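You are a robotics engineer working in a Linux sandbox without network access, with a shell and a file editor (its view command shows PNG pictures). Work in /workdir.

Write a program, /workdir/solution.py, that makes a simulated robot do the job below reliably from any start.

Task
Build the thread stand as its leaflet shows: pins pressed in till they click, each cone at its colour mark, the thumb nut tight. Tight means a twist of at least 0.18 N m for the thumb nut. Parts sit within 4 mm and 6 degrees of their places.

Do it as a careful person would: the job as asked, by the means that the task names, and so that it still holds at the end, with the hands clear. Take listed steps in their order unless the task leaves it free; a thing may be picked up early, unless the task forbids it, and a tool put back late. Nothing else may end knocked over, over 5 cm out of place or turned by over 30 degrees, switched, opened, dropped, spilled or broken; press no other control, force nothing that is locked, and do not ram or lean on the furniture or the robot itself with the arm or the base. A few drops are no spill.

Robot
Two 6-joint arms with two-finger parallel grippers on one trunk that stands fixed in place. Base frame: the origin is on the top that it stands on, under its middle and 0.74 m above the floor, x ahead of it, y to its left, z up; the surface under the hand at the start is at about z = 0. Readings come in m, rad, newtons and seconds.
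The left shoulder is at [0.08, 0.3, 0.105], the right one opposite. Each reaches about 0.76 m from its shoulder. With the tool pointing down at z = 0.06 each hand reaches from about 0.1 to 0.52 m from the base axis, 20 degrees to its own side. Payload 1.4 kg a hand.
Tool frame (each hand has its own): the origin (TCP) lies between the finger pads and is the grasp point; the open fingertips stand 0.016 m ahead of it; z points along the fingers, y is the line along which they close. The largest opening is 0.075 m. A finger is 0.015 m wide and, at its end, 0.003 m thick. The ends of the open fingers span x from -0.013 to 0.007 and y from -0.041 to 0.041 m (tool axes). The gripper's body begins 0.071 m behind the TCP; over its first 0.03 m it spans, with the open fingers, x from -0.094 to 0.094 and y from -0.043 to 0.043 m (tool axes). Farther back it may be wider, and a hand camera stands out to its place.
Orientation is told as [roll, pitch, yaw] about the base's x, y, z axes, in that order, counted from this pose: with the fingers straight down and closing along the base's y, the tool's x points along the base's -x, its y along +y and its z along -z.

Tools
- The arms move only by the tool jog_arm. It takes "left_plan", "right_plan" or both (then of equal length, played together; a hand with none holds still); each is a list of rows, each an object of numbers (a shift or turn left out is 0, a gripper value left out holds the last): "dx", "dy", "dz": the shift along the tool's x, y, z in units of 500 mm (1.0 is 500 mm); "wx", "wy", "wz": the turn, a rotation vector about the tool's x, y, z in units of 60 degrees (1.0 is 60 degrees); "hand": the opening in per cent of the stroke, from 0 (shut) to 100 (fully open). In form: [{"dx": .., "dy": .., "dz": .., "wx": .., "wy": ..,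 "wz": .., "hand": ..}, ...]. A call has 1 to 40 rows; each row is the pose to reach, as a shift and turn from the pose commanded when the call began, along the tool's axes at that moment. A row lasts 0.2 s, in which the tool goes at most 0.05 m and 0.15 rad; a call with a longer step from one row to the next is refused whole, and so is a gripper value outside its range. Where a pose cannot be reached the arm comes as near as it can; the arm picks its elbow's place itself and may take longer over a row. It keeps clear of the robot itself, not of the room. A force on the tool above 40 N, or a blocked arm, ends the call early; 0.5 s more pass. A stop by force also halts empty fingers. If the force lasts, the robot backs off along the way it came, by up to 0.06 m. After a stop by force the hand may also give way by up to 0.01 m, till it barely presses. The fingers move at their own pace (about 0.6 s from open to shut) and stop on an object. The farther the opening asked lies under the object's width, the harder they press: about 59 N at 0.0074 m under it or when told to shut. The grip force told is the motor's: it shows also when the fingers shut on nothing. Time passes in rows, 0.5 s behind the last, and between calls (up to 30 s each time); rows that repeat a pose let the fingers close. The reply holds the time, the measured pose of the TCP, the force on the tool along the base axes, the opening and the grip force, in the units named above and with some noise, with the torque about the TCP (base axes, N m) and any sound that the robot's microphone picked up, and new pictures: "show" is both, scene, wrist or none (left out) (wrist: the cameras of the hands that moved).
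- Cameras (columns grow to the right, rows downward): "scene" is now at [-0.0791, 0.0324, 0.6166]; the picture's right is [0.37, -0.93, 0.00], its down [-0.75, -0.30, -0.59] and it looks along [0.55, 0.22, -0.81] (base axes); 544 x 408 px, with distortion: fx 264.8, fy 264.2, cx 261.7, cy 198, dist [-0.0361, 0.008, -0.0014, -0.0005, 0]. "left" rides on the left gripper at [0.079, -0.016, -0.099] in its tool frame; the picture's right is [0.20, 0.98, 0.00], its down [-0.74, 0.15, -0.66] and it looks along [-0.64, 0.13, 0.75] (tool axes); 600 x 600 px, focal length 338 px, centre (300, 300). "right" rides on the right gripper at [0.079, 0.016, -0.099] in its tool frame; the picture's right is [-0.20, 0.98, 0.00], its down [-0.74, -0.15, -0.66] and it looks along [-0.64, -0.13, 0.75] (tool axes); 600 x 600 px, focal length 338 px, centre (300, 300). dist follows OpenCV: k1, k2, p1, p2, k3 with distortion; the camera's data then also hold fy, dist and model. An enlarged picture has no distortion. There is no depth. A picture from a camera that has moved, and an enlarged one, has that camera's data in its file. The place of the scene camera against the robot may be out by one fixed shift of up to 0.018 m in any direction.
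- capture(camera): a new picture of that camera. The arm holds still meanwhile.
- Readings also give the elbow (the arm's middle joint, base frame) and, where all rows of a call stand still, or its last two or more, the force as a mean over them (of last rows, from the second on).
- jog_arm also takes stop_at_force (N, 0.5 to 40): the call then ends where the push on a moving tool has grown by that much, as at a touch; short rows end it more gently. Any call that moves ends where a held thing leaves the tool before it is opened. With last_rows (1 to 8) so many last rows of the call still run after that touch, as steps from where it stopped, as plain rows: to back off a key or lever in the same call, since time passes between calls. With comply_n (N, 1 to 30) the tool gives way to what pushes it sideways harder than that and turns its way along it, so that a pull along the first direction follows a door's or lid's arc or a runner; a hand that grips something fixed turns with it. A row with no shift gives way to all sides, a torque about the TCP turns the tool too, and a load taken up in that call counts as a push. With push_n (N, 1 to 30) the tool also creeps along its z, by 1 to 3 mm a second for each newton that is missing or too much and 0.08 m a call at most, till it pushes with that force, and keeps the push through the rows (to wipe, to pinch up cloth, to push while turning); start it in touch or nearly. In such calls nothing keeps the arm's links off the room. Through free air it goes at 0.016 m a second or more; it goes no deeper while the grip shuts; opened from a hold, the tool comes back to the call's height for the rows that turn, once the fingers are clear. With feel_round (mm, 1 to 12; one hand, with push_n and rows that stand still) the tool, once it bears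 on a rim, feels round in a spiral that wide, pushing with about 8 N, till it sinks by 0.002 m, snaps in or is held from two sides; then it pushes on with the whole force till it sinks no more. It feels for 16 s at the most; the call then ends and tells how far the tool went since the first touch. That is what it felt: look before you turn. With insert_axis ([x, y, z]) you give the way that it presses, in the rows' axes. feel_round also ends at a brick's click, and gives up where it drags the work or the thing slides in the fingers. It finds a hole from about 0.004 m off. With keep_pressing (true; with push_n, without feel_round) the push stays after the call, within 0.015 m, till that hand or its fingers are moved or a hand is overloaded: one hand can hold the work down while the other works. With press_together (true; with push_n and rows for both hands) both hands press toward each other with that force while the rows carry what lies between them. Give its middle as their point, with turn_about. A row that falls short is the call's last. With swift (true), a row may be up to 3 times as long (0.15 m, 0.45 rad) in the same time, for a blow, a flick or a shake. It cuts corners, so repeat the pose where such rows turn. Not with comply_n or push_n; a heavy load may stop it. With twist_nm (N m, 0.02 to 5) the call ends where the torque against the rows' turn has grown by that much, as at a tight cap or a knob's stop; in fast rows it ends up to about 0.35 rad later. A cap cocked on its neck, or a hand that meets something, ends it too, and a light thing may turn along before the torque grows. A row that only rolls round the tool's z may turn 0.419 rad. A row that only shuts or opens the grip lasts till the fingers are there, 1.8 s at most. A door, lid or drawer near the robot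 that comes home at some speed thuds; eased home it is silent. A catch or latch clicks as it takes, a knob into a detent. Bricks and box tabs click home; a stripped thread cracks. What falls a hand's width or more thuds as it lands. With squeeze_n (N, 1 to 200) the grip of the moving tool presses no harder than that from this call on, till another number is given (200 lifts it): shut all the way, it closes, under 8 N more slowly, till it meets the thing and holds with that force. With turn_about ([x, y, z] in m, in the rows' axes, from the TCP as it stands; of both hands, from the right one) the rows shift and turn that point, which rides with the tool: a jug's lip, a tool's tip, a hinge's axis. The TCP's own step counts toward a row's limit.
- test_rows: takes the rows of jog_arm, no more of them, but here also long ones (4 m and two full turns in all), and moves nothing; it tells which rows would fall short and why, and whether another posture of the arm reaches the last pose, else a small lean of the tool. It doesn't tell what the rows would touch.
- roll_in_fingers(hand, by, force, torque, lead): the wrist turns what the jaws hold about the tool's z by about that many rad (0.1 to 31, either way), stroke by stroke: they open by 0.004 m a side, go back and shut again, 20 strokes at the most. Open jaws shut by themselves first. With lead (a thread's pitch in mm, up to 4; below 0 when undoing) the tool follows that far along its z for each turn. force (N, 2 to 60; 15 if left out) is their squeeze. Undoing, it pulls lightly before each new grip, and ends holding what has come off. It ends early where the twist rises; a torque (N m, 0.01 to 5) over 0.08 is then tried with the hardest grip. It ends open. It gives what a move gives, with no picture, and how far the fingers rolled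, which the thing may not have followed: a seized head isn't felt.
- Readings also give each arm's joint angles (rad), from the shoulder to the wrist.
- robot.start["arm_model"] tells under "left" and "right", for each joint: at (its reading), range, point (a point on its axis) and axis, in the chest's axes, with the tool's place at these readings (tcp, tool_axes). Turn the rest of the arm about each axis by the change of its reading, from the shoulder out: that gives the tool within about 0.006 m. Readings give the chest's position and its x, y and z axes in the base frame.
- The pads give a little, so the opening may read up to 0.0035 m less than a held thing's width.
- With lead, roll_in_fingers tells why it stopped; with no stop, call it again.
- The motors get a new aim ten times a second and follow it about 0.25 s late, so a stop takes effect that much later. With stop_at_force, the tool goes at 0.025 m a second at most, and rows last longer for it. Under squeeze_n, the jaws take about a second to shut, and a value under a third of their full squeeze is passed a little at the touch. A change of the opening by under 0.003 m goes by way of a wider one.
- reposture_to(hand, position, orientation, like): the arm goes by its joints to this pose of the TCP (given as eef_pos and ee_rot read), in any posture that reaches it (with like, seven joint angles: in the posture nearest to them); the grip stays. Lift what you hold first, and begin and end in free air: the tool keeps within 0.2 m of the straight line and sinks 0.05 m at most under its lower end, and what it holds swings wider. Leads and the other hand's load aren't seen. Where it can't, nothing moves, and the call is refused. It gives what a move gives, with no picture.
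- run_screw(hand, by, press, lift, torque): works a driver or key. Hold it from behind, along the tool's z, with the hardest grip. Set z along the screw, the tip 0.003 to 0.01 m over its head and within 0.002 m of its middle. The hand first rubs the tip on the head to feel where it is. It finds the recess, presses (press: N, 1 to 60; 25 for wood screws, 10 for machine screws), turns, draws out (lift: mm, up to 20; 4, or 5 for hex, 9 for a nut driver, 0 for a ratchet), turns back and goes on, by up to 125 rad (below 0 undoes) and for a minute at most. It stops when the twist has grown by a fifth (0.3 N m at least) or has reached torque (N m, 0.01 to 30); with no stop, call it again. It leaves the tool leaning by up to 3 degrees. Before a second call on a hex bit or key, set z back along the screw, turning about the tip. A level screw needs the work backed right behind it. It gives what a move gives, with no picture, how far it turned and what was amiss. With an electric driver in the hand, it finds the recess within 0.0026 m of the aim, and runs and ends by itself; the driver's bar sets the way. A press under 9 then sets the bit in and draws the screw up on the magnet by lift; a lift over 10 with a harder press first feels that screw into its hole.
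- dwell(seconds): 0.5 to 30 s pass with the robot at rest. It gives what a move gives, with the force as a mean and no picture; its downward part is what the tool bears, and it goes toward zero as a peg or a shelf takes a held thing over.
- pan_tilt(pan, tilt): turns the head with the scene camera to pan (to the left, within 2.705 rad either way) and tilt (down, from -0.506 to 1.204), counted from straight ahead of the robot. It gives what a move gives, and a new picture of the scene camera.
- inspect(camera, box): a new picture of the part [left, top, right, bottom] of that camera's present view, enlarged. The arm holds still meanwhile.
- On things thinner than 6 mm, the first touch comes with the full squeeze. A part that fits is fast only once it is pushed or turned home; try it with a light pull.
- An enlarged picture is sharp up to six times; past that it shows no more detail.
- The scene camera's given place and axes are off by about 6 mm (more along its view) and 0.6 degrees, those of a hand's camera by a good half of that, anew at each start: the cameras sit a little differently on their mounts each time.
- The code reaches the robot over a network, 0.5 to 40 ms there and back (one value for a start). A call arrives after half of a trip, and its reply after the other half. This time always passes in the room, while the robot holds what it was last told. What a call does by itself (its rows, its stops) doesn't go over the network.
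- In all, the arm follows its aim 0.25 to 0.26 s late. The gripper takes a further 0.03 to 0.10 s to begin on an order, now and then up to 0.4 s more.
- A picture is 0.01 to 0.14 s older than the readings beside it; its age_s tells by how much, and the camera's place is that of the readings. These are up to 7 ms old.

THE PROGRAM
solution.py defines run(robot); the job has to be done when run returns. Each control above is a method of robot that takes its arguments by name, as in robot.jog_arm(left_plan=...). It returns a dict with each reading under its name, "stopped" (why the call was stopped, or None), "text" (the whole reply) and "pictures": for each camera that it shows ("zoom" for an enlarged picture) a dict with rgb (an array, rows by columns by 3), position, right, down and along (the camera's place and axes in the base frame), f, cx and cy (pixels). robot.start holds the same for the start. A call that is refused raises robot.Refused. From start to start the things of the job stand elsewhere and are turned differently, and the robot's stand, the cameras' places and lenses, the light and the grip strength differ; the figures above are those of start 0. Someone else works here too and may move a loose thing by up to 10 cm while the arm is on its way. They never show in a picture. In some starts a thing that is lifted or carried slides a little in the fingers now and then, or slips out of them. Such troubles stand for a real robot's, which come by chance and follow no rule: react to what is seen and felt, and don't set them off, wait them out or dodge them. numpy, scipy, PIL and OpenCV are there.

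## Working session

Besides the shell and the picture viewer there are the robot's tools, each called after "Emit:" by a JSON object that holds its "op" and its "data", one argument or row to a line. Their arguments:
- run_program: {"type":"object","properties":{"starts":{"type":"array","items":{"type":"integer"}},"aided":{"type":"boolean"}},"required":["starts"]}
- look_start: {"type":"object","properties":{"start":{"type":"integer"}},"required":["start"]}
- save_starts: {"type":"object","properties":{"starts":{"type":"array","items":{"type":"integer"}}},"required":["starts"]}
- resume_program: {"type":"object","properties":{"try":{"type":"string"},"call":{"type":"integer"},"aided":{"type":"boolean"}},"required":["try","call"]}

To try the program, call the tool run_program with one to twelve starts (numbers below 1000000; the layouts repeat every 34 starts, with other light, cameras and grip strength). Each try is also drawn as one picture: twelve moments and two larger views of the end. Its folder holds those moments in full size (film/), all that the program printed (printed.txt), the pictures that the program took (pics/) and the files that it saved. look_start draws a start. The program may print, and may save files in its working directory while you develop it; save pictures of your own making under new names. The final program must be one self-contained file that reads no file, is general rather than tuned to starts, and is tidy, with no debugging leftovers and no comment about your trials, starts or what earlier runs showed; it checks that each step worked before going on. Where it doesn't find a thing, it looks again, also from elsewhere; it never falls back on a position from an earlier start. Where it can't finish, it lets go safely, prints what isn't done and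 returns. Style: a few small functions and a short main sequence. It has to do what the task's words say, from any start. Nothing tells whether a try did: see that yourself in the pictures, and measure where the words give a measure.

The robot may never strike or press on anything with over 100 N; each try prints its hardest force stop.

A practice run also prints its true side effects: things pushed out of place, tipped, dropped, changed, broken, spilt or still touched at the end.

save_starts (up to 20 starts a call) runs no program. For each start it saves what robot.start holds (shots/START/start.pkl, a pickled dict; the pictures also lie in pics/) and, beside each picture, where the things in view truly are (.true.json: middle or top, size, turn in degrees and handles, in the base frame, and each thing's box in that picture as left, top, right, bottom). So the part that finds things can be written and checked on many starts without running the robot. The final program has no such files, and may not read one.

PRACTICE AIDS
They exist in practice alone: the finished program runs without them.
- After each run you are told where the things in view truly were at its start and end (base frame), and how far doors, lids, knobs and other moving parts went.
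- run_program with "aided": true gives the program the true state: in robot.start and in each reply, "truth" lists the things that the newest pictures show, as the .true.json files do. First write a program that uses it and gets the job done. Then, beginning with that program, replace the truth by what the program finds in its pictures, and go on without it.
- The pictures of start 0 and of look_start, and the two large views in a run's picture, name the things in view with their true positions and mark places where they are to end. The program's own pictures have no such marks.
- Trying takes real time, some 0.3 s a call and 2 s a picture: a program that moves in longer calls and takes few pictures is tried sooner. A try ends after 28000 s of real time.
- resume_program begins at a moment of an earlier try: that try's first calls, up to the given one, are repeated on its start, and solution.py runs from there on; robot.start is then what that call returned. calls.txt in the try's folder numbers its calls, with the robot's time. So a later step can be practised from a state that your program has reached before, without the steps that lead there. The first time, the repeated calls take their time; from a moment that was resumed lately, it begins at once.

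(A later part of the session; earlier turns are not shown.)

View /workdir/runs/038_start120/film.png

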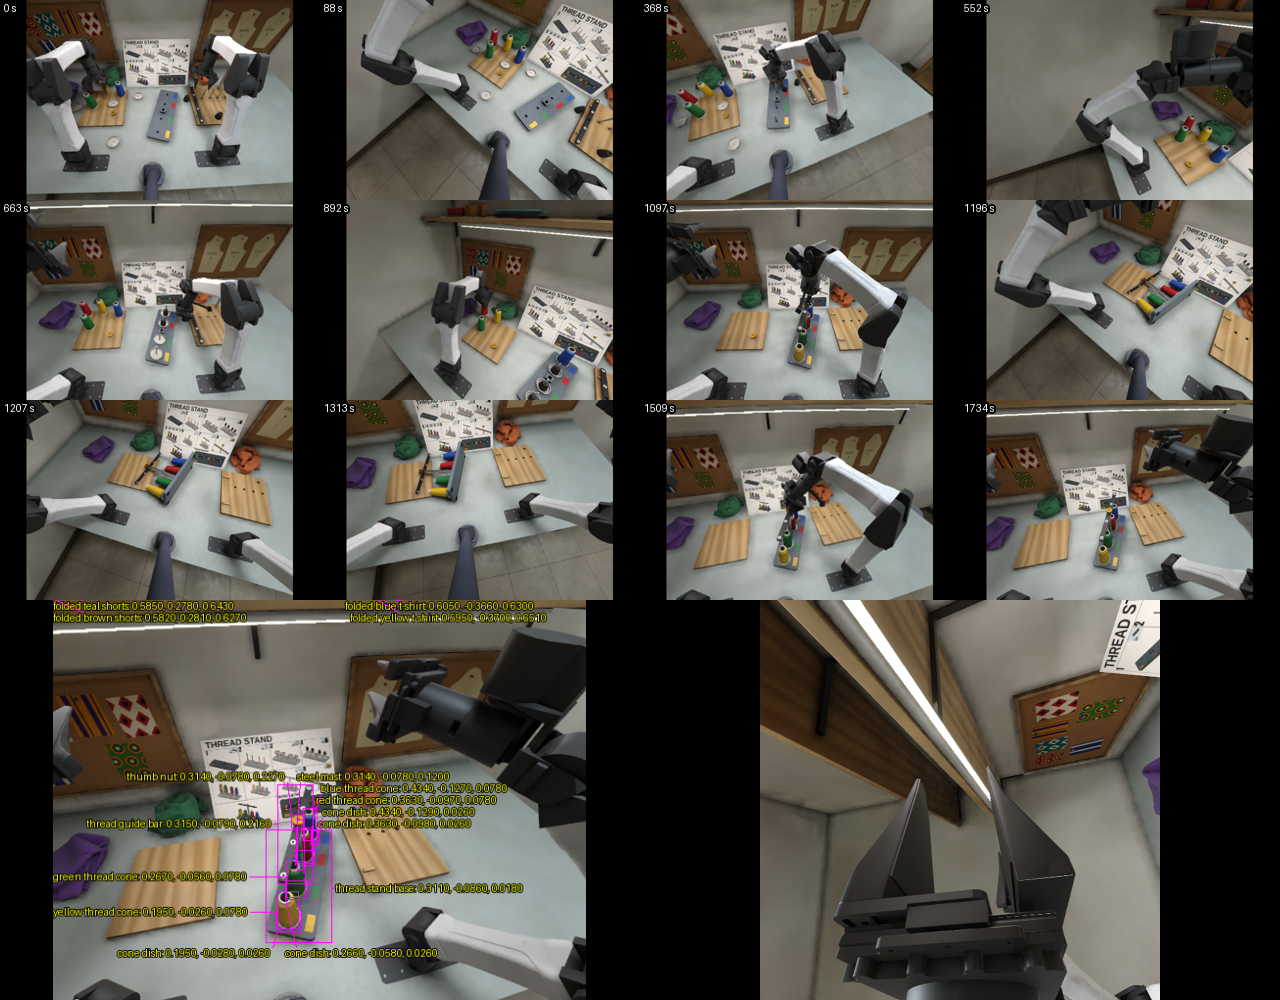

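```bash
cd /workdir && ls runs/038_start120/film; ls runs/038_start120/pics | wc -l; ls runs/038_start120/pics | tail -100 | tr '\n' ' '; echo; head -3 runs/038_start120/calls.txt | cut -c1-250; cat runs/038_start120/printed.txt
```

```text
00_0s.png
01_88s.png
02_368s.png
03_552s.png
04_663s.png
05_892s.png
06_1097s.png
07_1196s.png
08_1207s.png
09_1313s.png
10_1509s.png
11_1734s.png
844
817_zoom.json 817_zoom.png 818_zoom.json 818_zoom.png 819_scene.json 819_scene.png 820_zoom.json 820_zoom.png 821_zoom.json 821_zoom.png 822_zoom.json 822_zoom.png 823_zoom.json 823_zoom.png 824_scene.json 824_scene.png 825_zoom.json 825_zoom.png 826_zoom.json 826_zoom.png 827_scene.json 827_scene.png 828_zoom.json 828_zoom.png 829_zoom.json 829_zoom.png 831_left.json 831_left.png 832_zoom.json 832_zoom.png 834_left.json 834_left.png 836_left.json 836_left.png 837_zoom.json 837_zoom.png 840_right.json 840_right.png 842_right.json 842_right.png 843_zoom.json 843_zoom.png 844_zoom.json 844_zoom.png 847_left.json 847_left.png 849_left.json 849_left.png 852_right.json 852_right.png 853_zoom.json 853_zoom.png 855_right.json 855_right.png 858_left.json 858_left.png 859_zoom.json 859_zoom.png 862_left.json 862_left.png 863_zoom.json 863_zoom.png 866_zoom.json 866_zoom.png 869_zoom.json 869_zoom.png 871_zoom.json 871_zoom.png 874_zoom.json 874_zoom.png 878_zoom.json 878_zoom.png 881_zoom.json 881_zoom.png 882_scene.json 882_scene.png 883_zoom.json 883_zoom.png 886_zoom.json 886_zoom.png 887_zoom.json 887_zoom.png 890_zoom.json 890_zoom.png 891_zoom.json 891_zoom.png 894_zoom.json 894_zoom.png 895_zoom.json 895_zoom.png 898_zoom.json 898_zoom.png 899_zoom.json 899_zoom.png 904_zoom.json 904_zoom.png 908_zoom.json 908_zoom.png 911_zoom.json 911_zoom.png 
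1 0.9 s reposture_to
2 7.2 s jog_arm
3 8.1 s reposture_to
Trouble with the holder: the holder is not where it was.
Trouble with the nut: the nut has shifted in the fingers.
Trouble with the nut: the nut is not where it was.
Trouble with the nut: no nut is to be seen.
The thread stand is built.
```

```bash
cd /workdir && cat src/70_fitting.py src/80_main.py
```

```text
# ---------------------------------------------------------------- fitting parts

# The leaflet's steps: what carries each part, and the heights (mm) on that at which the part first meets it,
# is surely on its way, is let go, and comes to rest.
STEPS = {"pin": ("base", 18, 15.5, 7, 7), "dish": ("pin", 96, 90.5, 12, 12), "holder": ("pin", 96, 90.5, 33, 16),
         "cone": ("pin", 96, 90.5, 16, 16), "mast": ("base", 35, 28, 7, 7), "bar": ("mast", 225, 209, 205, 205),
         "nut": ("mast", 225, 222, 219, 219)}
HOVER = 0.028


class Seat:
    """The place of one part on the stand."""

    def __init__(self, world, kind, support, x=0.0, colour=None):
        self.world, self.support, self.name = world, support, Part(kind, colour).name
        heights = np.array(STEPS[kind][1:]) * MM
        self.local, self.visited = pose((x, 0, heights[-1])), False
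        self.depth, self.started_at, self.let_go_at = heights[:-1] - heights[-1]

    def at(self, height=0.0):
        return self.world.where(self.support) @ self.local @ pose(height * UP)

    def offset(self, part):
        return (inv(self.at()) @ self.world.where(part))[:3, 3]

    def holds(self, part):
        T = inv(self.at()) @ self.world.where(part)
        turned = abs(wrap(heading(T[:3, 0]), np.pi)) if part.kind in SPINS else 0
        return norm(point(T, part.middle) - part.middle) < 0.004 and tilt(T) < 5 * DEG and turned < 7 * DEG

    @property
    def filled(self):
        return any(part.fitted and part.name == self.name and norm(self.offset(part)) < 0.02 for part in self.world.parts)

    def ways(self, part, hand, among=None):
        """For each grip: the cost of fitting a part with it, and the tool's pose when it lets go."""
        return ways_to_hold(self.world, part, hand, self.at(self.let_go_at), LEAVING_GAP, self.depth - self.let_go_at + 0.02,
                            self.at(self.depth)[:3, 3], among)


class Fitting:
    """Takes a held part to its seat."""

    def __init__(self, world, part, seat):
        self.world, self.part, self.seat, self.arm = world, part, seat, use(world, part.parent)
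        costs, tools = seat.ways(part, self.arm.hand)
        if not np.isfinite(costs[0]):
            raise Failed(f"the {part.name} can't be fitted as it is held")
        self.turned = pose(R=(inv(seat.at()) @ tools[0] @ world.belief.own(part))[:3, :3])
        self.aside, self.cameras, seat.visited = np.zeros(6), [self.arm.hand, "scene"], True

    def tool_at(self, height):
        return self.seat.at(height) @ nudge(self.aside) @ self.turned @ inv(self.world.belief.own(self.part))

    @property
    def height(self):
        return self.seat.offset(self.part)[2]

    def look(self):
        """Measures the part and its seat together."""
        check_hold(self.world, self.arm, self.part)
        place = self.seat.at(self.seat.depth)[:3, 3]
        shares = [sight(self.world, camera, self.part, self.seat.support, place, 0.075) for camera in self.cameras]
        on_base = [each[self.world.base] for each in shares if each[self.world.base] is not None]
        if len(on_base) > 1 and max(on_base) < 0.4:
            raise lost(self.world, self.world.base)
        if max(each[self.part] or 0 for each in shares) < 0.45 and not self.call_helper():
            self.part.astray = True
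            raise Failed(f"the {self.part.name} has shifted in the fingers")

    def unsettle(self):
        """The pins and the mast have some play, so they may lean another way after a touch."""
        if self.seat.support.fitted:
            self.world.belief.fade(self.seat.support, 1, 0.5 * straying(self.world, self.seat.support))

    def push(self, force):
        self.arm.push(self.tool_at(self.height - 0.001), -force * UP, self.world.belief.own(self.part)[:3, 3])

    def hover(self):
        heights = self.seat.depth + np.linspace(HOVER, 0.016, 5)
        q = self.world.belief.motors(self.arm.hand, np.array([self.tool_at(height) for height in heights]))
        self.arm.travel(self.arm.motors(self.tool_at(heights[np.minimum(leeway(q), 0.04).argmax()])))
        if self.part.size > 0.1:
            sight(self.world, "scene", self.part, self.seat.support)
        self.look()

    def call_helper(self):
        """Lets the free hand's camera look on. Tells False if it does so already, or can't."""
        helper, place = OTHER[self.arm.hand], self.seat.at(self.seat.depth + 0.008)[:3, 3]
        if helper in self.cameras or not watch(self.world, helper, place, self.part, self.seat.support):
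            return False
        self.cameras.append(helper)
        self.look()
        return True

    def aim(self):
        """Lines the part up just over its seat, then comes down the same way, and deeper."""
        arm, depth = self.arm, self.seat.depth
        for _ in range(3):
            arm.approach(self.tool_at(depth + 0.019), self.tool_at(depth + 0.008))
            self.look()
            miss = arm.miss(self.tool_at(depth + 0.008), self.world.belief.own(self.part)[:3, 3])
            if norm(miss * [1, 1, 0.5]) < 0.0025:
                break
        arm.approach(self.tool_at(depth + 0.014), self.tool_at(self.seat.started_at - 0.0035), learn=False)

    def feel(self):
        """Pushes lightly if the part isn't on its way yet. One that has to go in square is twisted to and fro."""
        for twist in (0, 3, -3) if self.part.kind in SPINS else (0,):
            before = np.inf
            while self.seat.started_at - 0.0015 < self.height < before - 0.002:
                before, self.aside[5] = self.height, twist * DEG
                self.push(3)

    def enter(self):
        """Gets the part started on its seat; after a miss it tries a little to one side or another."""
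        missed_by = np.zeros(2)
        for misses, aside in enumerate(np.vstack([np.zeros((3, 3)), 0.0012 * ring(4), 0.0024 * ring(6)])):
            if misses == (0 if self.part.kind == "mast" else 2):
                self.call_helper()
            self.aside = np.pad(aside[:2] - 0.0007 * missed_by / max(norm(missed_by), 0.001), (0, 4))
            self.aim()
            self.feel()
            self.look()
            missed_by = self.seat.offset(self.part)[:2]
            if norm(self.seat.offset(self.part)) < self.seat.started_at and norm(missed_by) < 0.006:
                self.aside[:2] = 0
                return
            self.arm.slide(shifted(self.arm.tool, (self.seat.depth + 0.018 - self.height) * UP), 0.1, learn=False)
            self.world.belief.fade(self.part, 1, 0.1 * straying(self.world, self.part))
            self.unsettle()
        raise Failed(f"the {self.part.name} doesn't go on")

    def lower(self):
        """Takes the part down as far as it goes, and a pin on till it clicks."""
        self.arm.heard = ""
        self.arm.slide(self.tool_at(self.seat.let_go_at - 0.001), 0.12, learn=False)
        for force in {"pin": (7, 12, 16, 20), "mast": (4, 8, 12)}.get(self.part.kind, (2, 4)):
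            if "snap" in self.arm.heard if self.part.kind == "pin" else self.height < self.seat.let_go_at + 0.002:
                return
            self.push(force)
        if self.part.kind == "pin" and "snap" not in self.arm.heard:
            raise Failed("the pin doesn't click")
        if self.height > max(self.seat.let_go_at + 0.006, self.seat.started_at - 0.015):
            raise Failed(f"the {self.part.name} doesn't go down")

    def let_go(self):
        """Leaves the part and checks that it sits in its place, if need be from two sides. A pin's click has told that."""
        world, part, seat, hand = self.world, self.part, self.seat, self.arm.hand
        world.add(part, seat.local @ self.turned, [1, 1, 0.2 if part.kind == "pin" else 3, 1.5, 1.5, 2], seat.support)
        part.fitted = part.kind == "pin"
        self.arm.withdraw(LEAVING_GAP)
        self.unsettle()
        found = seen(world, hand, part)
        if not (part.fitted or found and seat.holds(part)):
            watch(world, hand, world.middle(part), part, seat.support)
            shares = [sight(world, camera, part, radius=0.13)[part] or 0 for camera in (hand, "scene")]
            if max(shares) < 0.5 and not found:
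                raise lost(world, part)
            if not seat.holds(part):
                raise Failed(f"the {part.name} doesn't sit in its place")
        part.fitted = True


def fit(world, part, seat):
    fitting = Fitting(world, part, seat)
    fitting.hover()
    fitting.enter()
    fitting.lower()
    fitting.let_go()


# ---------------------------------------------------------------- tightening the nut

PITCH, NUT_HOME, TIGHT = 0.001, 0.213, 0.22


def ways_to_turn(world, nut, hand):
    """For each grip on the nut: its merit, the angle of the longest clockwise stroke, and the tool's pose where that begins.

    After trouble, chance gives other grips their turn.
    """
    turned, solids = world.where(nut) @ spins(nut, 36)[::-1], world.solids(hand, nut)
    home = shifted(turned, (NUT_HOME - nut.anchor[2, 3]) * UP)
    for grip in NUT_TURNS:
        costs = sum(hold_costs(world, nut, hand, T @ grip.pose, grip, TAKING_GAP, 0.005, solids) for T in (turned, home))
        counts = np.isfinite(np.cumsum([np.roll(costs, -k)[:16] for k in range(36)], axis=1)).sum(1)
        sweep, chance = (counts.max() - 1) * 10 * DEG, world.random.uniform(0.6, 1) ** world.troubles
        yield chance * (sweep - 15 * DEG) / (1 + grip.cost), sweep, turned[counts.argmax()] @ grip.pose, hand


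def swing(arm, axis, held, angle, **options):
    """Takes the tool, whose pose in the frame of an axis is held, round that to an angle. Gives the twist it meets."""
    tools = axis @ spin(np.linspace(six(arm.tool @ inv(axis @ held))[5], angle, 12)) @ held
    try:
        arm.follow((arm.world.belief.motors(arm.hand, tools), 0.85), learn=False, **options)
    except Stopped as stop:
        if "torque" not in str(stop):
            raise
        return np.inf
    return arm.twist


def tighten(world):
    """Runs the nut down till two strokes in a row meet a twist that is well over that of a stroke with open fingers."""
    nut, width, hard_strokes = world.all("nut")[0], NUT_TURNS[0].width, 0
    _, sweep, tool, hand = max((way for hand in SIDE for way in ways_to_turn(world, nut, hand)), key=lambda way: way[0])
    arm, held = use(world, hand), inv(world.where(nut)) @ tool
    world.belief.doubt(nut, [0.5, 0.5, 2, 0, 0, 0])
    if sweep < 20 * DEG or not reach_for(world, arm, nut, tool, width + TAKING_GAP):
        raise Failed("found no way to turn the nut")
    idle = swing(arm, world.where(nut), held, -sweep)
    for stroke in range(int(9 * 2 * np.pi / sweep)):
        swing(arm, world.where(nut), held, 0)
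        arm.shut(45 + 15 * world.troubles)
        if abs(arm.width - width) > 0.005:
            arm.withdraw(width + LEAVING_GAP - arm.width)
            raise Failed("the fingers missed the nut")
        twist = swing(arm, world.where(nut), held, -sweep, force=-2 * UP * (stroke < 3), twist_nm=TIGHT + 0.15)
        hard_strokes = hard_strokes + 1 if twist > idle + TIGHT else 0
        nut.anchor[2, 3] = max(nut.anchor[2, 3] - PITCH * sweep / (2 * np.pi), NUT_HOME)
        if hard_strokes == 2:
            arm.withdraw(LEAVING_GAP)
            world.belief.doubt(nut, [0, 0, 2, 0, 0, 0])
            if seen(world, hand, nut) and world.belief.own(nut)[2, 3] > NUT_HOME + 0.003:
                raise Failed("the nut sticks above the bar")
            return
        arm.open(width + 0.02)
    raise Failed("the nut doesn't get tight")


def bar_errors(world, bar):
    """Looks how far the bar is turned against the base, and how far its middle is off the socket's axis."""
    park(world)
    for part in (bar.parent, bar):
        world.belief.doubt(part, [0, 0, 0, 0.7, 0.7, 2.5])
    if (sight(world, "scene", bar)[bar] or 0) < 0.5:
        hand = nearest_hand(world.middle(bar))
        if not (watch(world, hand, world.middle(bar), *world.all("nut"), *stack(bar)) and seen(world, hand, bar)):
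            raise Failed("the bar can't be seen")
    base, T = world.where(world.base), world.where(bar)
    return wrap(heading(T[:3, 0]) - heading(base[:3, 0]), np.pi), (T - base)[:3, 3] * [1, 1, 0]


def square_up(world):
    """The nut drags the bar and the mast along within their play. Takes them back till the bar runs over the pins."""
    bar = world.all("bar")[0]
    for _ in range(4):
        skew, aside = bar_errors(world, bar)
        if abs(skew) < 3.5 * DEG and norm(aside) < 0.003:
            return
        among = BAR_ENDS if norm(aside) < 0.003 or world.troubles % 2 else BAR_MIDDLE
        ways = [(*way, hand) for hand in SIDE
                for way in zip(*ways_to_hold(world, bar, hand, world.where(bar), TAKING_GAP, 0, among=among), among)]
        cost, tool, grip, hand = min(ways, key=lambda way: way[0])
        if np.isfinite(cost) and reach_for(world, use(world, hand), bar, tool, grip.width + TAKING_GAP):
            arm, T = world.arms[hand], world.where(bar)
            arm.shut(12)
            arm.slide(shifted(T @ spin(-0.8 * skew) @ inv(T) @ arm.tool, -aside), 0.05, learn=False)
            arm.withdraw(LEAVING_GAP)
    raise Failed("the bar stays askew")


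# ---------------------------------------------------------------- the job

ANY_GRIP = {hand: np.zeros(1) for hand in SIDE}


def get_ready(world):
    """Parks the arms, finds everything, and lets both hands take their bearings."""
    for hand, arm in world.arms.items():
        world.measure_fingers(world.view(hand, world.pictures[hand]))
        arm.relax()
        raised = pose(arm.tool[:3, 3] + 0.05 * UP, turn(1, -0.2) @ arm.tool[:3, :3])
        arm.follow(([world.belief.motors(hand, raised), TUCKED, PARKED[hand]], 0.8), learn=False)
    overview(world)
    for slab in (world.all("base") + world.all("rack") + world.all("board"))[:1]:
        for hand, side in SIDE.items():
            use(world, hand).travel(TUCKED + [heading(world.middle(slab) - shoulder(hand)) - 0.4 * side, 0, 0, 0, 0, 0])
            take_bearings(world, hand)
    search(world)
    if world.base not in world.parts:
        raise Failed("the base is nowhere to be seen")


def read_marks(world):
    """Notes the colour of the mark beside each of the base's holes, as the head's camera or else a hand's shows it."""
    base, tints = world.base, np.zeros((len(THREAD), len(HOLES)))
    patch = np.mgrid[-0.016:0.017:0.004, -0.007:0.008:0.002, 0:1].reshape(3, -1).T
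    for camera in ("scene", *SIDE):
        park(world)
        if camera in SIDE:
            watch(world, camera, point(world.where(base), (0, MARK_Y, SOCKET_TOP)))
        view = world.look(camera, world.middle(base), 0.18)
        if (world.measure(view, base, straying(world, base)) or 0) > 0.5:
            marks = carry(world.where(base), np.vstack([patch + (x, MARK_Y, BASE_TOP) for x in HOLES]))
            hue, saturation, _ = view.colours(view.pixels(carry(inv(world.belief.camera(view)), marks))).T
            alike = [abs(wrap(hue - PAINT[colour][0], 360)) < 25 for colour in THREAD]
            tints = np.maximum(tints, (alike * saturation * world.in_sight(view, base)(marks)).reshape(*tints.shape, -1).mean(2))
            holes, colours = linear_sum_assignment(tints.T, maximize=True)
            if np.sort(tints[colours, holes])[1] > 0.1:
                world.colours = [list(THREAD)[k] for k in colours]
                return
    world.lose(base)
    raise Failed("the colour marks can't be read")


def seats_for(world, kind):
    """The seats of a step, those first that lie farthest from the arm that is nearest to its parts."""
    supports = [part for part in world.all(STEPS[kind][0]) if part.fitted or part is world.base]
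    supports.sort(key=lambda support: world.belief.own(support)[0, 3])
    colours = world.colours if kind == "cone" else [None] * len(supports)
    seats = [Seat(world, kind, support, x, colour) for support, colour in zip(supports, colours)
             for x in (HOLES if kind == "pin" else [0])]
    hand = nearest_hand(sum(map(world.middle, world.all(kind)), np.zeros(3)))
    return sorted(seats, key=lambda seat: -norm(seat.at()[:3, 3] - shoulder(hand)))


def change_grip(world, taking, wanted):
    """Brings one of some parts a step nearer to a wanted grip; taking has the costs for each part and hand."""
    for part, hand in sorted(taking, key=lambda key: taking[key].min()):
        means = (by_hand, by_table) if part.kind in ("pin", "mast", "bar") and wanted is not ANY_GRIP else (by_table, by_hand)
        if np.isfinite(taking[part, hand]).any() and any(way(world, part, hand, wanted) for way in means):
            return
    hand = nearest_hand(world.middle(part))
    if part.parent is None:
        watched = watch(world, use(world, hand).hand, world.middle(part), part)
        if watched and not seen(world, hand, part) or world.troubles % 3 == 2:
            raise lost(world, part)
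    raise Failed(f"found no way to bring the {part.name}")


def advance(world, seat):
    """Does the next thing toward filling a seat: clears the base, changes the grip on a part, or fits one."""
    loose = [part for part in world.parts if part.kind in GRIPS and not part.fitted]
    for part in loose:
        if part.parent not in SIDE and any(part.name == each.name != "pin" and each.holds(part) for each in world.seats):
            part.fitted = True
            return
    held = [part for part in loose if part.parent in SIDE]
    in_the_way = [part for part in loose if ground(world, world.middle(part)) == BASE_TOP]
    parts = (held + in_the_way)[:1] or [part for part in loose if part.name == seat.name]
    if not parts:
        raise Failed(f"no {seat.name} is to be seen")
    taking = {(part, hand): ways_to_take(world, part, hand)[0] for part in parts for hand in SIDE}
    if parts[0].name != seat.name or parts[0].astray:
        return change_grip(world, taking, ANY_GRIP)
    fitting = {hand: seat.ways(parts[0], hand)[0] for hand in SIDE}
    part, hand = min(taking, key=lambda key: (taking[key] + fitting[key[1]]).min())
    if not np.isfinite(taking[part, hand] + fitting[hand]).any():
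        detours = world.random.uniform(40, 43, len(GRIPS[part.kind])) if world.troubles > 1 else np.inf
        wanted = {hand: np.minimum(seat.ways(part, hand, GRIPS[part.kind])[0], detours) for hand in SIDE}
        return change_grip(world, taking, wanted)
    take(world, hand, part, fitting[hand])
    fit(world, part, seat)


def get_clear(world):
    """Frees the hands from what they were at: a held part rises, and empty fingers open and draw back."""
    for arm in world.arms.values():
        with suppress(Failed):
            if arm.load:
                check_hold(world, arm, arm.load)
                if lift_of(world, arm.load) > LIFT or world.where(arm.load)[2, 3] < LIFT:
                    arm.slide(shifted(arm.tool, lift_of(world, arm.load) * UP), 0.12, learn=False)
        with suppress(Failed):
            if not arm.load and clearance(world, arm.hand, arm.q[None], world.solids(arm.hand))[0] < 0.008:
                arm.withdraw(LEAVING_GAP)


def attempt(world, name, action, *details):
    """Does an action and tells whether it worked. If not, it gets the hands clear and looks for what is lost."""
    try:
        action(world, *details)
        world.troubles, world.suspect = 0, []
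        return True
    except (Failed, world.robot.Refused) as trouble:
        print(f"Trouble with the {name}: {trouble}.")
    world.troubles += 1
    for arm in world.arms.values():
        arm.mishaps.append(arm.q)
    get_clear(world)
    with suppress(Failed):
        search(world)
    return False


def insist(world, name, action):
    if not any(attempt(world, name, action) for _ in range(7)):
        raise Failed(f"the trouble with the {name} lasts")


def fill(world, seats):
    """Fills some seats. One that gives trouble again and again waits for the others."""
    for _ in range(9 + 4 * len(seats)):
        seats = [seat for seat in seats if not seat.filled]
        if not seats:
            return
        if world.troubles > 24:
            break
        if not attempt(world, seats[0].name, advance, seats[0]) and world.troubles % 3 == 0:
            seats.append(seats.pop(0))
    raise Failed(f"the {seats[0].name} could not be fitted")


def screw_down(world):
    """Tightens the nut, which is first put on again if it has come off."""
    fill(world, world.seats)
    tighten(world)


def stand_back(world):
    """Puts down what the hands still hold, and parks them."""
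    for arm in list(world.arms.values()) * 3:
        with suppress(Failed, world.robot.Refused):
            if arm.load:
                by_table(world, arm.load, arm.hand, ANY_GRIP)
    with suppress(Failed):
        park(world)


def run(robot):
    world, last_steps = World(robot), ["tightening the nut", "squaring the bar"]
    try:
        get_ready(world)
        insist(world, "colour marks", read_marks)
        for kind in STEPS:
            world.seats += seats_for(world, kind)
            fill(world, world.seats)
        for name, action in (("nut", screw_down), ("bar", square_up)):
            insist(world, name, action)
            del last_steps[0]
        print("The thread stand is built.")
    except (Failed, robot.Refused) as trouble:
        undone = [f"fitting the {part.name}" for kind in STEPS for part in world.kit if part.kind == kind and not part.fitted]
        print(f"Giving up, as {trouble}. Not done: {', '.join(undone + last_steps)}.")
    stand_back(world)
```

```bash
cd /workdir && awk '$2>1085 && $2<1530 {printf "%s:%s:%s ", $1,$2,substr($4,1,4)}' runs/038_start120/calls.txt; echo; ls runs/038_start120/pics/*.png | xargs -n1 basename | awk -F_ '$1>=705' | sed 's/.png//' | tr '\n' ' '; cat mont.py; cat pick.sh
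```

```text
641:1085.3:insp 642:1087.8:jog_ 643:1088.7:jog_ 644:1091.0:jog_ 645:1091.0:insp 646:1091.5:insp 647:1095.3:jog_ 648:1096.7:pan_ 649:1096.7:insp 650:1096.9:insp 651:1097.2:insp 652:1098.9:jog_ 653:1102.9:jog_ 654:1102.9:insp 655:1103.4:insp 656:1105.1:jog_ 657:1111.4:jog_ 658:1111.4:insp 659:1111.9:insp 660:1113.2:jog_ 661:1113.9:repo 662:1114.8:jog_ 663:1117.1:jog_ 664:1117.1:insp 665:1117.6:insp 666:1122.9:jog_ 667:1126.9:jog_ 668:1128.1:jog_ 669:1128.1:insp 670:1130.0:jog_ 671:1133.1:jog_ 672:1133.2:insp 673:1136.1:jog_ 674:1137.0:jog_ 675:1139.3:jog_ 676:1139.3:insp 677:1143.3:jog_ 678:1143.3:insp 679:1143.7:insp 680:1145.5:jog_ 681:1149.6:jog_ 682:1149.6:insp 683:1150.1:insp 684:1152.0:jog_ 685:1156.0:jog_ 686:1156.0:insp 687:1156.5:insp 688:1158.2:jog_ 689:1163.4:jog_ 690:1163.4:insp 691:1163.8:insp 692:1169.9:jog_ 693:1170.6:repo 694:1170.6:insp 695:1171.0:insp 696:1173.0:jog_ 697:1177.9:jog_ 698:1182.2:jog_ 699:1183.0:repo 700:1183.9:jog_ 701:1186.0:jog_ 702:1186.0:insp 703:1187.9:pan_ 704:1187.9:insp 705:1192.0:jog_ 706:1192.8:repo 707:1194.2:pan_ 708:1194.3:insp 709:1194.3:insp 710:1195.6:pan_ 711:1195.6:insp 712:1195.7:insp 713:1197.2:pan_ 714:1197.2:insp 715:1197.2:insp 716:1198.7:pan_ 717:1198.7:insp 718:1198.7:insp 719:1198.8:insp 720:1198.8:insp 721:1200.4:pan_ 722:1200.4:insp 723:1205.1:insp 724:1206.9:pan_ 725:1206.9:insp 726:1207.5:insp 727:1208.0:insp 728:1212.6:jog_ 729:1212.6:capt 730:1213.3:insp 731:1213.9:insp 732:1216.9:jog_ 733:1216.9:capt 734:1220.3:insp 735:1221.0:insp 736:1224.5:jog_ 737:1224.5:capt 738:1228.7:jog_ 739:1232.1:jog_ 740:1232.1:capt 741:1233.5:insp 742:1234.9:insp 743:1240.8:jog_ 744:1245.9:jog_ 745:1245.9:capt 746:1253.9:jog_ 747:1257.5:jog_ 748:1257.5:capt 749:1260.3:jog_ 750:1260.3:capt 751:1266.2:jog_ 752:1269.9:jog_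 753:1269.9:capt 754:1270.8:insp 755:1274.8:jog_ 756:1274.8:capt 757:1280.6:jog_ 758:1286.0:jog_ 759:1286.0:capt 760:1291.2:jog_ 761:1296.3:jog_ 762:1296.3:capt 763:1297.2:insp 764:1302.1:jog_ 765:1302.1:capt 766:1308.1:jog_ 767:1309.7:pan_ 768:1309.7:insp 769:1309.7:insp 770:1311.1:pan_ 771:1311.1:insp 772:1311.1:insp 773:1312.7:pan_ 774:1312.7:insp 775:1312.7:insp 776:1314.2:pan_ 777:1314.2:insp 778:1314.2:insp 779:1314.2:insp 780:1314.2:insp 781:1315.8:pan_ 782:1315.9:insp 783:1321.2:insp 784:1323.1:pan_ 785:1323.1:insp 786:1324.1:insp 787:1328.3:jog_ 788:1328.3:capt 789:1329.2:insp 790:1332.6:jog_ 791:1332.6:capt 792:1336.9:jog_ 793:1336.9:capt 794:1340.5:insp 795:1346.0:jog_ 796:1350.5:jog_ 797:1350.5:capt 798:1356.7:jog_ 799:1356.7:capt 800:1358.2:insp 801:1358.9:insp 802:1363.2:jog_ 803:1366.7:jog_ 804:1366.7:capt 805:1368.8:jog_ 806:1368.8:capt 807:1372.8:jog_ 808:1377.8:jog_ 809:1377.8:capt 810:1378.6:insp 811:1384.5:jog_ 812:1384.5:capt 813:1388.5:jog_ 814:1392.0:jog_ 815:1392.0:capt 816:1394.5:insp 817:1399.5:jog_ 818:1399.5:capt 819:1399.9:insp 820:1405.8:jog_ 821:1406.7:jog_ 822:1406.7:insp 823:1408.4:jog_ 824:1411.5:jog_ 825:1411.5:insp 826:1413.7:jog_ 827:1413.7:insp 828:1415.1:jog_ 829:1418.0:jog_ 830:1418.0:insp 831:1420.6:jog_ 832:1421.6:jog_ 833:1423.7:jog_ 834:1423.7:insp 835:1430.6:jog_ 836:1431.3:repo 837:1431.4:insp 838:1433.3:pan_ 839:1433.3:insp 840:1436.0:jog_ 841:1440.3:jog_ 842:1440.3:insp 843:1440.7:insp 844:1443.1:jog_ 845:1447.5:jog_ 846:1447.5:insp 847:1447.8:insp 848:1449.4:jog_ 849:1453.5:jog_ 850:1453.6:insp 851:1453.9:insp 852:1455.8:jog_ 853:1460.5:jog_ 854:1460.5:insp 855:1460.9:insp 856:1462.2:jog_ 857:1463.0:repo 858:1463.9:jog_ 859:1466.1:jog_ 860:1466.1:insp 861:1470.4:jog_ 862:1473.9:jog_ 863:1474.8:jog_ 864:1474.8:insp 865:1476.5:jog_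 866:1479.4:jog_ 867:1479.5:insp 868:1482.3:jog_ 869:1485.8:jog_ 870:1489.1:jog_ 871:1490.4:jog_ 872:1494.4:jog_ 873:1495.7:jog_ 874:1499.0:jog_ 875:1500.3:jog_ 876:1504.3:jog_ 877:1505.2:jog_ 878:1508.9:jog_ 879:1510.0:jog_ 880:1513.9:jog_ 881:1514.8:jog_ 882:1518.4:jog_ 883:1519.7:jog_ 884:1523.6:jog_ 885:1524.5:jog_ 886:1528.0:jog_ 887:1529.4:jog_ 
1016_zoom 1017_zoom 1020_zoom 705_zoom 706_zoom 710_zoom 713_zoom 717_zoom 719_zoom 720_zoom 723_zoom 724_zoom 728_zoom 729_zoom 732_zoom 733_zoom 736_zoom 737_zoom 744_zoom 745_scene 746_zoom 749_scene 750_zoom 751_zoom 752_scene 753_zoom 754_zoom 755_scene 756_zoom 757_zoom 758_scene 759_zoom 760_zoom 761_zoom 762_zoom 763_scene 764_zoom 765_zoom 766_scene 767_zoom 768_zoom 769_zoom 771_left 772_zoom 773_zoom 775_left 776_zoom 777_zoom 779_left 782_right 783_zoom 784_zoom 787_right 790_left 792_left 795_right 796_zoom 799_right 802_left 805_right 806_zoom 808_right 810_scene 811_zoom 812_zoom 813_scene 814_zoom 815_zoom 816_scene 817_zoom 818_zoom 819_scene 820_zoom 821_zoom 822_zoom 823_zoom 824_scene 825_zoom 826_zoom 827_scene 828_zoom 829_zoom 831_left 832_zoom 834_left 836_left 837_zoom 840_right 842_right 843_zoom 844_zoom 847_left 849_left 852_right 853_zoom 855_right 858_left 859_zoom 862_left 863_zoom 866_zoom 869_zoom 871_zoom 874_zoom 878_zoom 881_zoom 882_scene 883_zoom 886_zoom 887_zoom 890_zoom 891_zoom 894_zoom 895_zoom 898_zoom 899_zoom 904_zoom 908_zoom 911_zoom import sys
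from PIL import Image
def mont(files,cols,out='m.png',scale=1.0):
    ims=[Image.open(f).convert('RGB') if isinstance(f,str) else Image.fromarray(f) for f in files]
    ims=[i.resize((int(i.width*scale),int(i.height*scale)),Image.LANCZOS) for i in ims]
    w=max(i.width for i in ims);h=max(i.height for i in ims)
    W=Image.new('RGB',(w*cols,h*((len(ims)+cols-1)//cols)))
    for k,i in enumerate(ims): W.paste(i,(w*(k%cols),h*(k//cols)))
    W.save(out)
if __name__=='__main__':
    mont(sys.argv[3:],int(sys.argv[1]),'/workdir/m.png',float(sys.argv[2]))
#!/bin/bash
# pick.sh RUN FROM COUNT: picture files from a number on
ls runs/$1/pics/*.png | awk -F/ -v a=$2 '{n=$4+0; if (n>=a) print n, $0}' | sort -n | head -$3 | cut -d' ' -f2
```

```bash
cd /workdir && cat src/45_arm.py
```

```text
# ---------------------------------------------------------------- moving an arm

DROOP = np.array([0, 0.17, 0.17, 0.13, 0, 0])
RUN_UP = np.array([12, 12, 12, 20, 20, 20]) * 1e-3
STIFFNESS = np.array([80, 80, 80, 10, 10, 10])
TUCKED = np.array([0, -0.6, 2.0, 1.42, 0, 0])
RAISED = np.array([0, 0.3, 0.85, 1.3, 0, 0])
PARKED = {hand: np.array([-0.5 * side, -0.7, 1.62, 0.5, 0, 1.5 * side]) for hand, side in SIDE.items()}
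WEIGHTS = {"mast": 1.1, "cone": 0.45, "pin": 0.14}
LINKS, FINGERS = len(LINK_RADII), 2 * len(FINGER_BALLS)
PADDING = np.repeat([0.012, 0, 0.004], [LINKS, FINGERS, len(BODY_BALLS) + len(CAMERA_BALLS)])


def friction(hand, q):
    """How far the joints trail their command, which grows with the weight that they bear."""
    return ([7.5, 10, 10, 20, 18, 14] + abs(weight_torques(*chain(hand, q))) * [0, 2.1, 2.1, 6, 3, 0]) * 1e-3


def ball_gaps(centres, radii, others, other_radii):
    squares = (centres ** 2).sum(-1)[..., None] + (others ** 2).sum(-1)[..., None, :]
    squares -= 2 * centres @ np.swapaxes(others, -1, -2)
    return (np.sqrt(np.maximum(squares, 0)) - radii[:, None] - other_radii).min((-1, -2))


def clearance(world, hand, q, solids, width=None, load=None):
    """For many motor angles, how far the arm and its load keep from the solids, the table and the robot itself.

    After trouble, some of the margin round the robot is left to its own guard.
    """
    centres, radii = world.balls(hand, q, width, load)
    radii[:len(PADDING)] += PADDING
    outer, slack = centres[:, 4:], 0.003 * min(world.troubles, 3)
    gaps = [distance(outer, solids), distance(outer, GUARDED[hand]) + slack, outer[..., 2] - world.heap_height(outer)]
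    own = ball_gaps(centres[:, LINKS:], radii[LINKS:], centres[:, :7], LINK_RADII[:7]) - 0.002 + slack
    return np.minimum((np.min(gaps, axis=0) - radii[4:]).min(-1), own)


def row_lengths(hand, path):
    """The steps of a path of joint angles, as shares of the longest row."""
    poses = forward(hand, path)
    steps = six(inv(poses[:-1]) @ poses[1:])
    return np.max([norm(steps[:, :3], axis=1) / 0.05, norm(steps[:, 3:], axis=1) / 0.15,
                   abs(np.diff(path, axis=0)).max(1) / 0.2], axis=0)


def subdivided(path, counts):
    counts = np.broadcast_to(counts, len(path) - 1)
    return np.vstack([path[:1]] + [np.linspace(a, b, n + 1)[1:] for a, b, n in zip(path, path[1:], counts)])


def timed(hand, path, speed):
    """Joint angles row by row along a path, at a share of the top speed, with a soft start and end."""
    path = subdivided(np.array(path), 12)
    times = np.r_[0, np.cumsum(row_lengths(hand, path) / speed + 1e-9)]
    ticks = np.arange(int(min(times[-1] + 2.6, 2 * times[-1] + 1)))
    gone = np.r_[0, np.cumsum(np.minimum(np.minimum(ticks + 0.9, ticks[::-1] + 0.4) / 2, 1))]
    return np.transpose([np.interp(gone / gone[-1] * times[-1], times, joint) for joint in path.T])


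def route(world, hand, start, goal, gaps):
    """Motor angles on a short free way from start to goal, by a road map whose roads are tested as they are needed."""
    ends = np.array([start, goal])
    end_gaps = gaps(ends)

    def free(a, b):
        path = np.linspace(a, b, int(3 * row_lengths(hand, np.linspace(a, b, 6)).sum()) + 4)
        eased = np.minimum(end_gaps - 0.002, 0.5 * end_gaps) + 0.03 * abs(path[:, None] - ends).max(-1)
        needed = np.minimum(eased.min(1), 0.022)
        return (leeway(path).min() > min(0.03, leeway(ends).min() - 0.01)
                and all((gaps(path[k::3]) > needed[k::3]).all() for k in range(3)))

    if free(start, goal):
        return ends
    random = world.random
    raised = shifted(forward(hand, np.repeat(ends, 150, axis=0)), random.normal(0.05 * UP, 0.035, (300, 3)))
    middles = np.linspace(start, goal, 300) + random.normal(size=(300, 6)) * [0.3, 0.3, 0.3, 0.4, 0.3, 0.4]
    middles[:, 1:4] += random.random((300, 1)) * ([-0.1, 1.5, 0.9] - middles[:, 1:4])
    stops = np.vstack([inverse(hand, raised @ nudge(random.normal(size=(300, 6)) * np.repeat([0, 0.2], 3))), middles])
    stops = stops[leeway(stops) > 0.06]
    stops = np.vstack([ends, random.permutation(stops[gaps(stops) > 0.026])[:110]])
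    costs = norm((stops[:, None] - stops) * [1.5, 1.5, 1.2, 1, 1, 1], axis=-1) ** 1.15 + 0.15
    tested = set()
    for _ in range(700):
        before, way = dijkstra(costs, indices=1, return_predecessors=True)[1], [0]
        while way[-1] > 1 or len(way) == 1:
            way.append(before[way[-1]])
        if way[-1] < 0:
            break
        for a, b in zip(way, way[1:]):
            if (a, b) not in tested and not free(stops[a], stops[b]):
                costs[a, b] = costs[b, a] = np.inf
                costs[:, [a, b]] += 0.08
                break
            tested.add((a, b))
        else:
            return stops[way]
    raise Failed(f"no free way for the {hand} arm")


class Arm:
    """One arm. Its joints trail their command by their friction, so the command leads by what was last needed."""

    def __init__(self, world, hand):
        self.world, self.robot, self.hand = world, world.robot, hand
        self.command, self.leads = self.q.copy(), {way: way - DROOP for way in (-1, 1)}
        self.heard, self.twist, self.mishaps = "", 0.0, []

    @property
    def q(self):
        return self.world.joints[self.hand]

    @property
    def tool(self):
        return self.world.tool(self.hand)

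    @property
    def width(self):
        return self.world.widths[self.hand]

    @property
    def load(self):
        return next((part for part in self.world.parts if part.parent == self.hand), None)

    def jog(self, rows, **options):
        """Runs some rows, and tells why the arm was stopped, if it was."""
        try:
            reply = self.world.note(self.robot.jog_arm(**{self.hand + "_plan": rows}, **options))
        except self.robot.Refused as refusal:
            self.relax()
            raise Failed(f"a move of the {self.hand} arm was refused: {refusal}") from refusal
        self.heard += str(reply.get("heard") or "")
        self.twist = reply[self.hand + "_ft_torque"][2]
        if reply["stopped"] or any("out of reach" in key for key in reply):
            self.relax()
        return reply["stopped"]

    def relax(self):
        """Makes the present pose the commanded one."""
        T = forward(self.hand, self.q)
        self.command = self.q.copy()
        try:
            angles = Rotation.from_matrix(T[:3, :3] @ DOWN).as_euler("xyz")
            self.world.note(self.robot.reposture_to(hand=self.hand, position=T[:3, 3].tolist(), orientation=angles.tolist()))
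        except self.robot.Refused:
            pass

    def play(self, commands, **options):
        """Sends joint angles as rows, and fails where the arm is stopped."""
        path = np.vstack([self.command, np.clip(commands, LOWEST, HIGHEST)])
        path = subdivided(path, (row_lengths(self.hand, path) / 0.95).astype(int) + 1)[1:]
        for piece in np.array_split(path, (len(path) - 1) // 40 + 1):
            steps = six(inv(forward(self.hand, self.command)) @ forward(self.hand, piece)) / np.repeat([0.5, 60 * DEG], 3)
            self.command = piece[-1]
            reason = self.jog([dict(zip(("dx", "dy", "dz", "wx", "wy", "wz"), step)) for step in steps.tolist()], **options)
            if reason:
                raise Stopped(reason.split(";")[0])

    def follow(self, *legs, learn=True, force=np.zeros(3), **options):
        """Follows legs (motor angles, speed) in one go. Each joint's command leads the way in which it last went."""
        path = [self.q]
        for stops, speed in legs:
            path += list(timed(self.hand, [path[-1], *stops], speed)[1:])
        ways, turned, commands = np.zeros(6, int), path[0], []
        for before, q, drag in zip(path, path[1:], friction(self.hand, path)[1:]):
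            turning = (abs(q - before) > 2e-4) & (np.sign(q - before) != ways)
            ways, turned = np.where(turning, np.sign(q - before), ways), np.where(turning, before, turned)
            lead = drag * (self.leads[1] * (1 + ways) + self.leads[-1] * (1 - ways)) / 2
            lead += self.bend(q, force, TIP) + self.sag(q)
            commands += [before + lead, q + lead] if turning.any() and abs(q - before).max() < 0.03 else [q + lead]
        self.play(commands, **options)
        for way in (-1, 1) if learn else ():
            lead = way * np.clip(way * (self.command - self.q - self.sag(self.q)) / friction(self.hand, self.q), 0.25, 2.2)
            trust = np.clip(norm((forward(self.hand, path[-1]) - forward(self.hand, self.q))[:3, 3]) / 0.003, 0.5, 1)
            self.leads[way] = self.leads[way] + trust * (way * (path[-1] - turned) > 0.008) * (lead - self.leads[way])

    def motors(self, T):
        q = self.world.belief.motors(self.hand, T)
        if leeway(q).min() < -0.01:
            raise Failed(f"out of the {self.hand} arm's reach")
        return q

    def slide(self, T, speed=0.25, **options):
        """Takes the tool straight to a pose."""
        self.follow((self.motors(between(self.tool, T, np.linspace(0, 1, 7)[1:])), speed), **options)

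    def approach(self, start, T, speed=0.06, **options):
        """Goes straight from start to T, after a run-up that leaves every joint on a known side of its friction."""
        path = self.motors(between(start, T, np.linspace(0, 1, 7)))
        back = path[0] - np.where(path[1] - path[0] > -3e-4, RUN_UP, -RUN_UP)
        self.follow(([back], 0.2))
        self.follow((path[:1], 0.06), (path[1:], speed), **options)

    def miss(self, T, tip=(0, 0, 0)):
        return point(T, tip) - point(self.tool, tip)

    def travel(self, goal, opening=None):
        """Goes to motor angles round all that is in the way."""
        world, other, part = self.world, OTHER[self.hand], self.load
        solids, other_arm = world.solids(self.hand, part), world.balls(other, world.joints[other])
        load = part and np.c_[carry(world.belief.own(part), part.balls[:, :3]), part.balls[:, 3]]
        bulky = np.r_[:LINKS, LINKS:len(other_arm[1]):4, -1]

        def gaps(q):
            apart = ball_gaps(*world.balls(self.hand, q, None, load), other_arm[0][bulky], other_arm[1][bulky] + 0.02)
            return np.minimum(apart, clearance(world, self.hand, q, solids, None, load))

        if abs(goal - self.q).max() > 0.03:
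            self.follow((route(world, self.hand, self.q, goal, gaps)[1:], 0.65 if part else 0.85), learn=False)
        if abs(goal - self.q).max() > 0.04:
            self.relax()
        if abs(goal - self.q).max() > 0.12:
            raise Failed(f"the {self.hand} arm doesn't get there")
        if opening is not None and abs(opening - self.width) > 0.003:
            self.open(opening)

    def open(self, width):
        self.jog([{"hand": float(min(100 * width / STROKE, 100))}])

    def shut(self, force):
        self.jog([{"hand": 0}], squeeze_n=force)

    def withdraw(self, gap):
        """Opens the fingers by a gap and draws them back."""
        self.relax()
        self.open(self.width + 0.002 + gap)
        path = self.world.belief.motors(self.hand, between(self.tool, backed(self.tool), np.linspace(0, 1, 7)))
        self.follow((np.clip(path, LOWEST, HIGHEST), 0.2), learn=False)

    def bend(self, q, force, tip):
        """How far the commands must lead for a force at a point of the tool's frame."""
        true = q + self.world.belief.joint_error(self.hand, q)
        return jacobian(self.hand, true).T @ np.r_[force, np.cross(forward(self.hand, true)[:3, :3] @ tip, force)] / STIFFNESS

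    def sag(self, q):
        """How far the commands must lead for the weight of the load."""
        part = self.load
        return self.bend(q, WEIGHTS.get(part.kind, 0) * UP, point(self.world.belief.own(part), part.middle)) if part else 0

    def qualms(self, q):
        """What postures cost for being near those in which something went wrong."""
        return sum(2 * np.exp(-6 * ((q - at) ** 2).sum(-1)) for at in self.mishaps)

    def push(self, T, force, tip, shakes=4):
        """Holds the tool at a pose and pushes with a force at a point of its frame, shaking the friction off."""
        aim = self.motors(T) + self.bend(self.motors(T), force, tip)
        shake = friction(self.hand, aim) * [0.9, 0.9, -0.9, 0.9, -0.9, 0.9]
        shaking = np.outer((-1) ** np.arange(shakes), shake).repeat(2, axis=0)
        self.play(np.vstack([np.linspace(self.command, aim, 3 + int(norm(force) / 5))[1:], aim + shaking, aim]))


def use(world, hand):
    """An arm, after the other has gone out of its way."""
    other = world.arms[OTHER[hand]]
    if not other.load:
        other.travel(PARKED[other.hand])
    return world.arms[hand]


def park(world):
    for hand in sorted(SIDE, key=lambda hand: -world.tool(hand)[2, 3]):
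        world.arms[hand].travel(PARKED[hand])
```

```bash
cd /workdir && P=runs/038_start120/pics; python3 mont.py 4 0.55 $P/719_zoom.png $P/720_zoom.png $P/728_zoom.png $P/729_zoom.png $P/732_zoom.png $P/733_zoom.png $P/736_zoom.png $P/737_zoom.png $P/744_zoom.png $P/745_scene.png $P/746_zoom.png $P/749_scene.png
```

```text
(no output)
```

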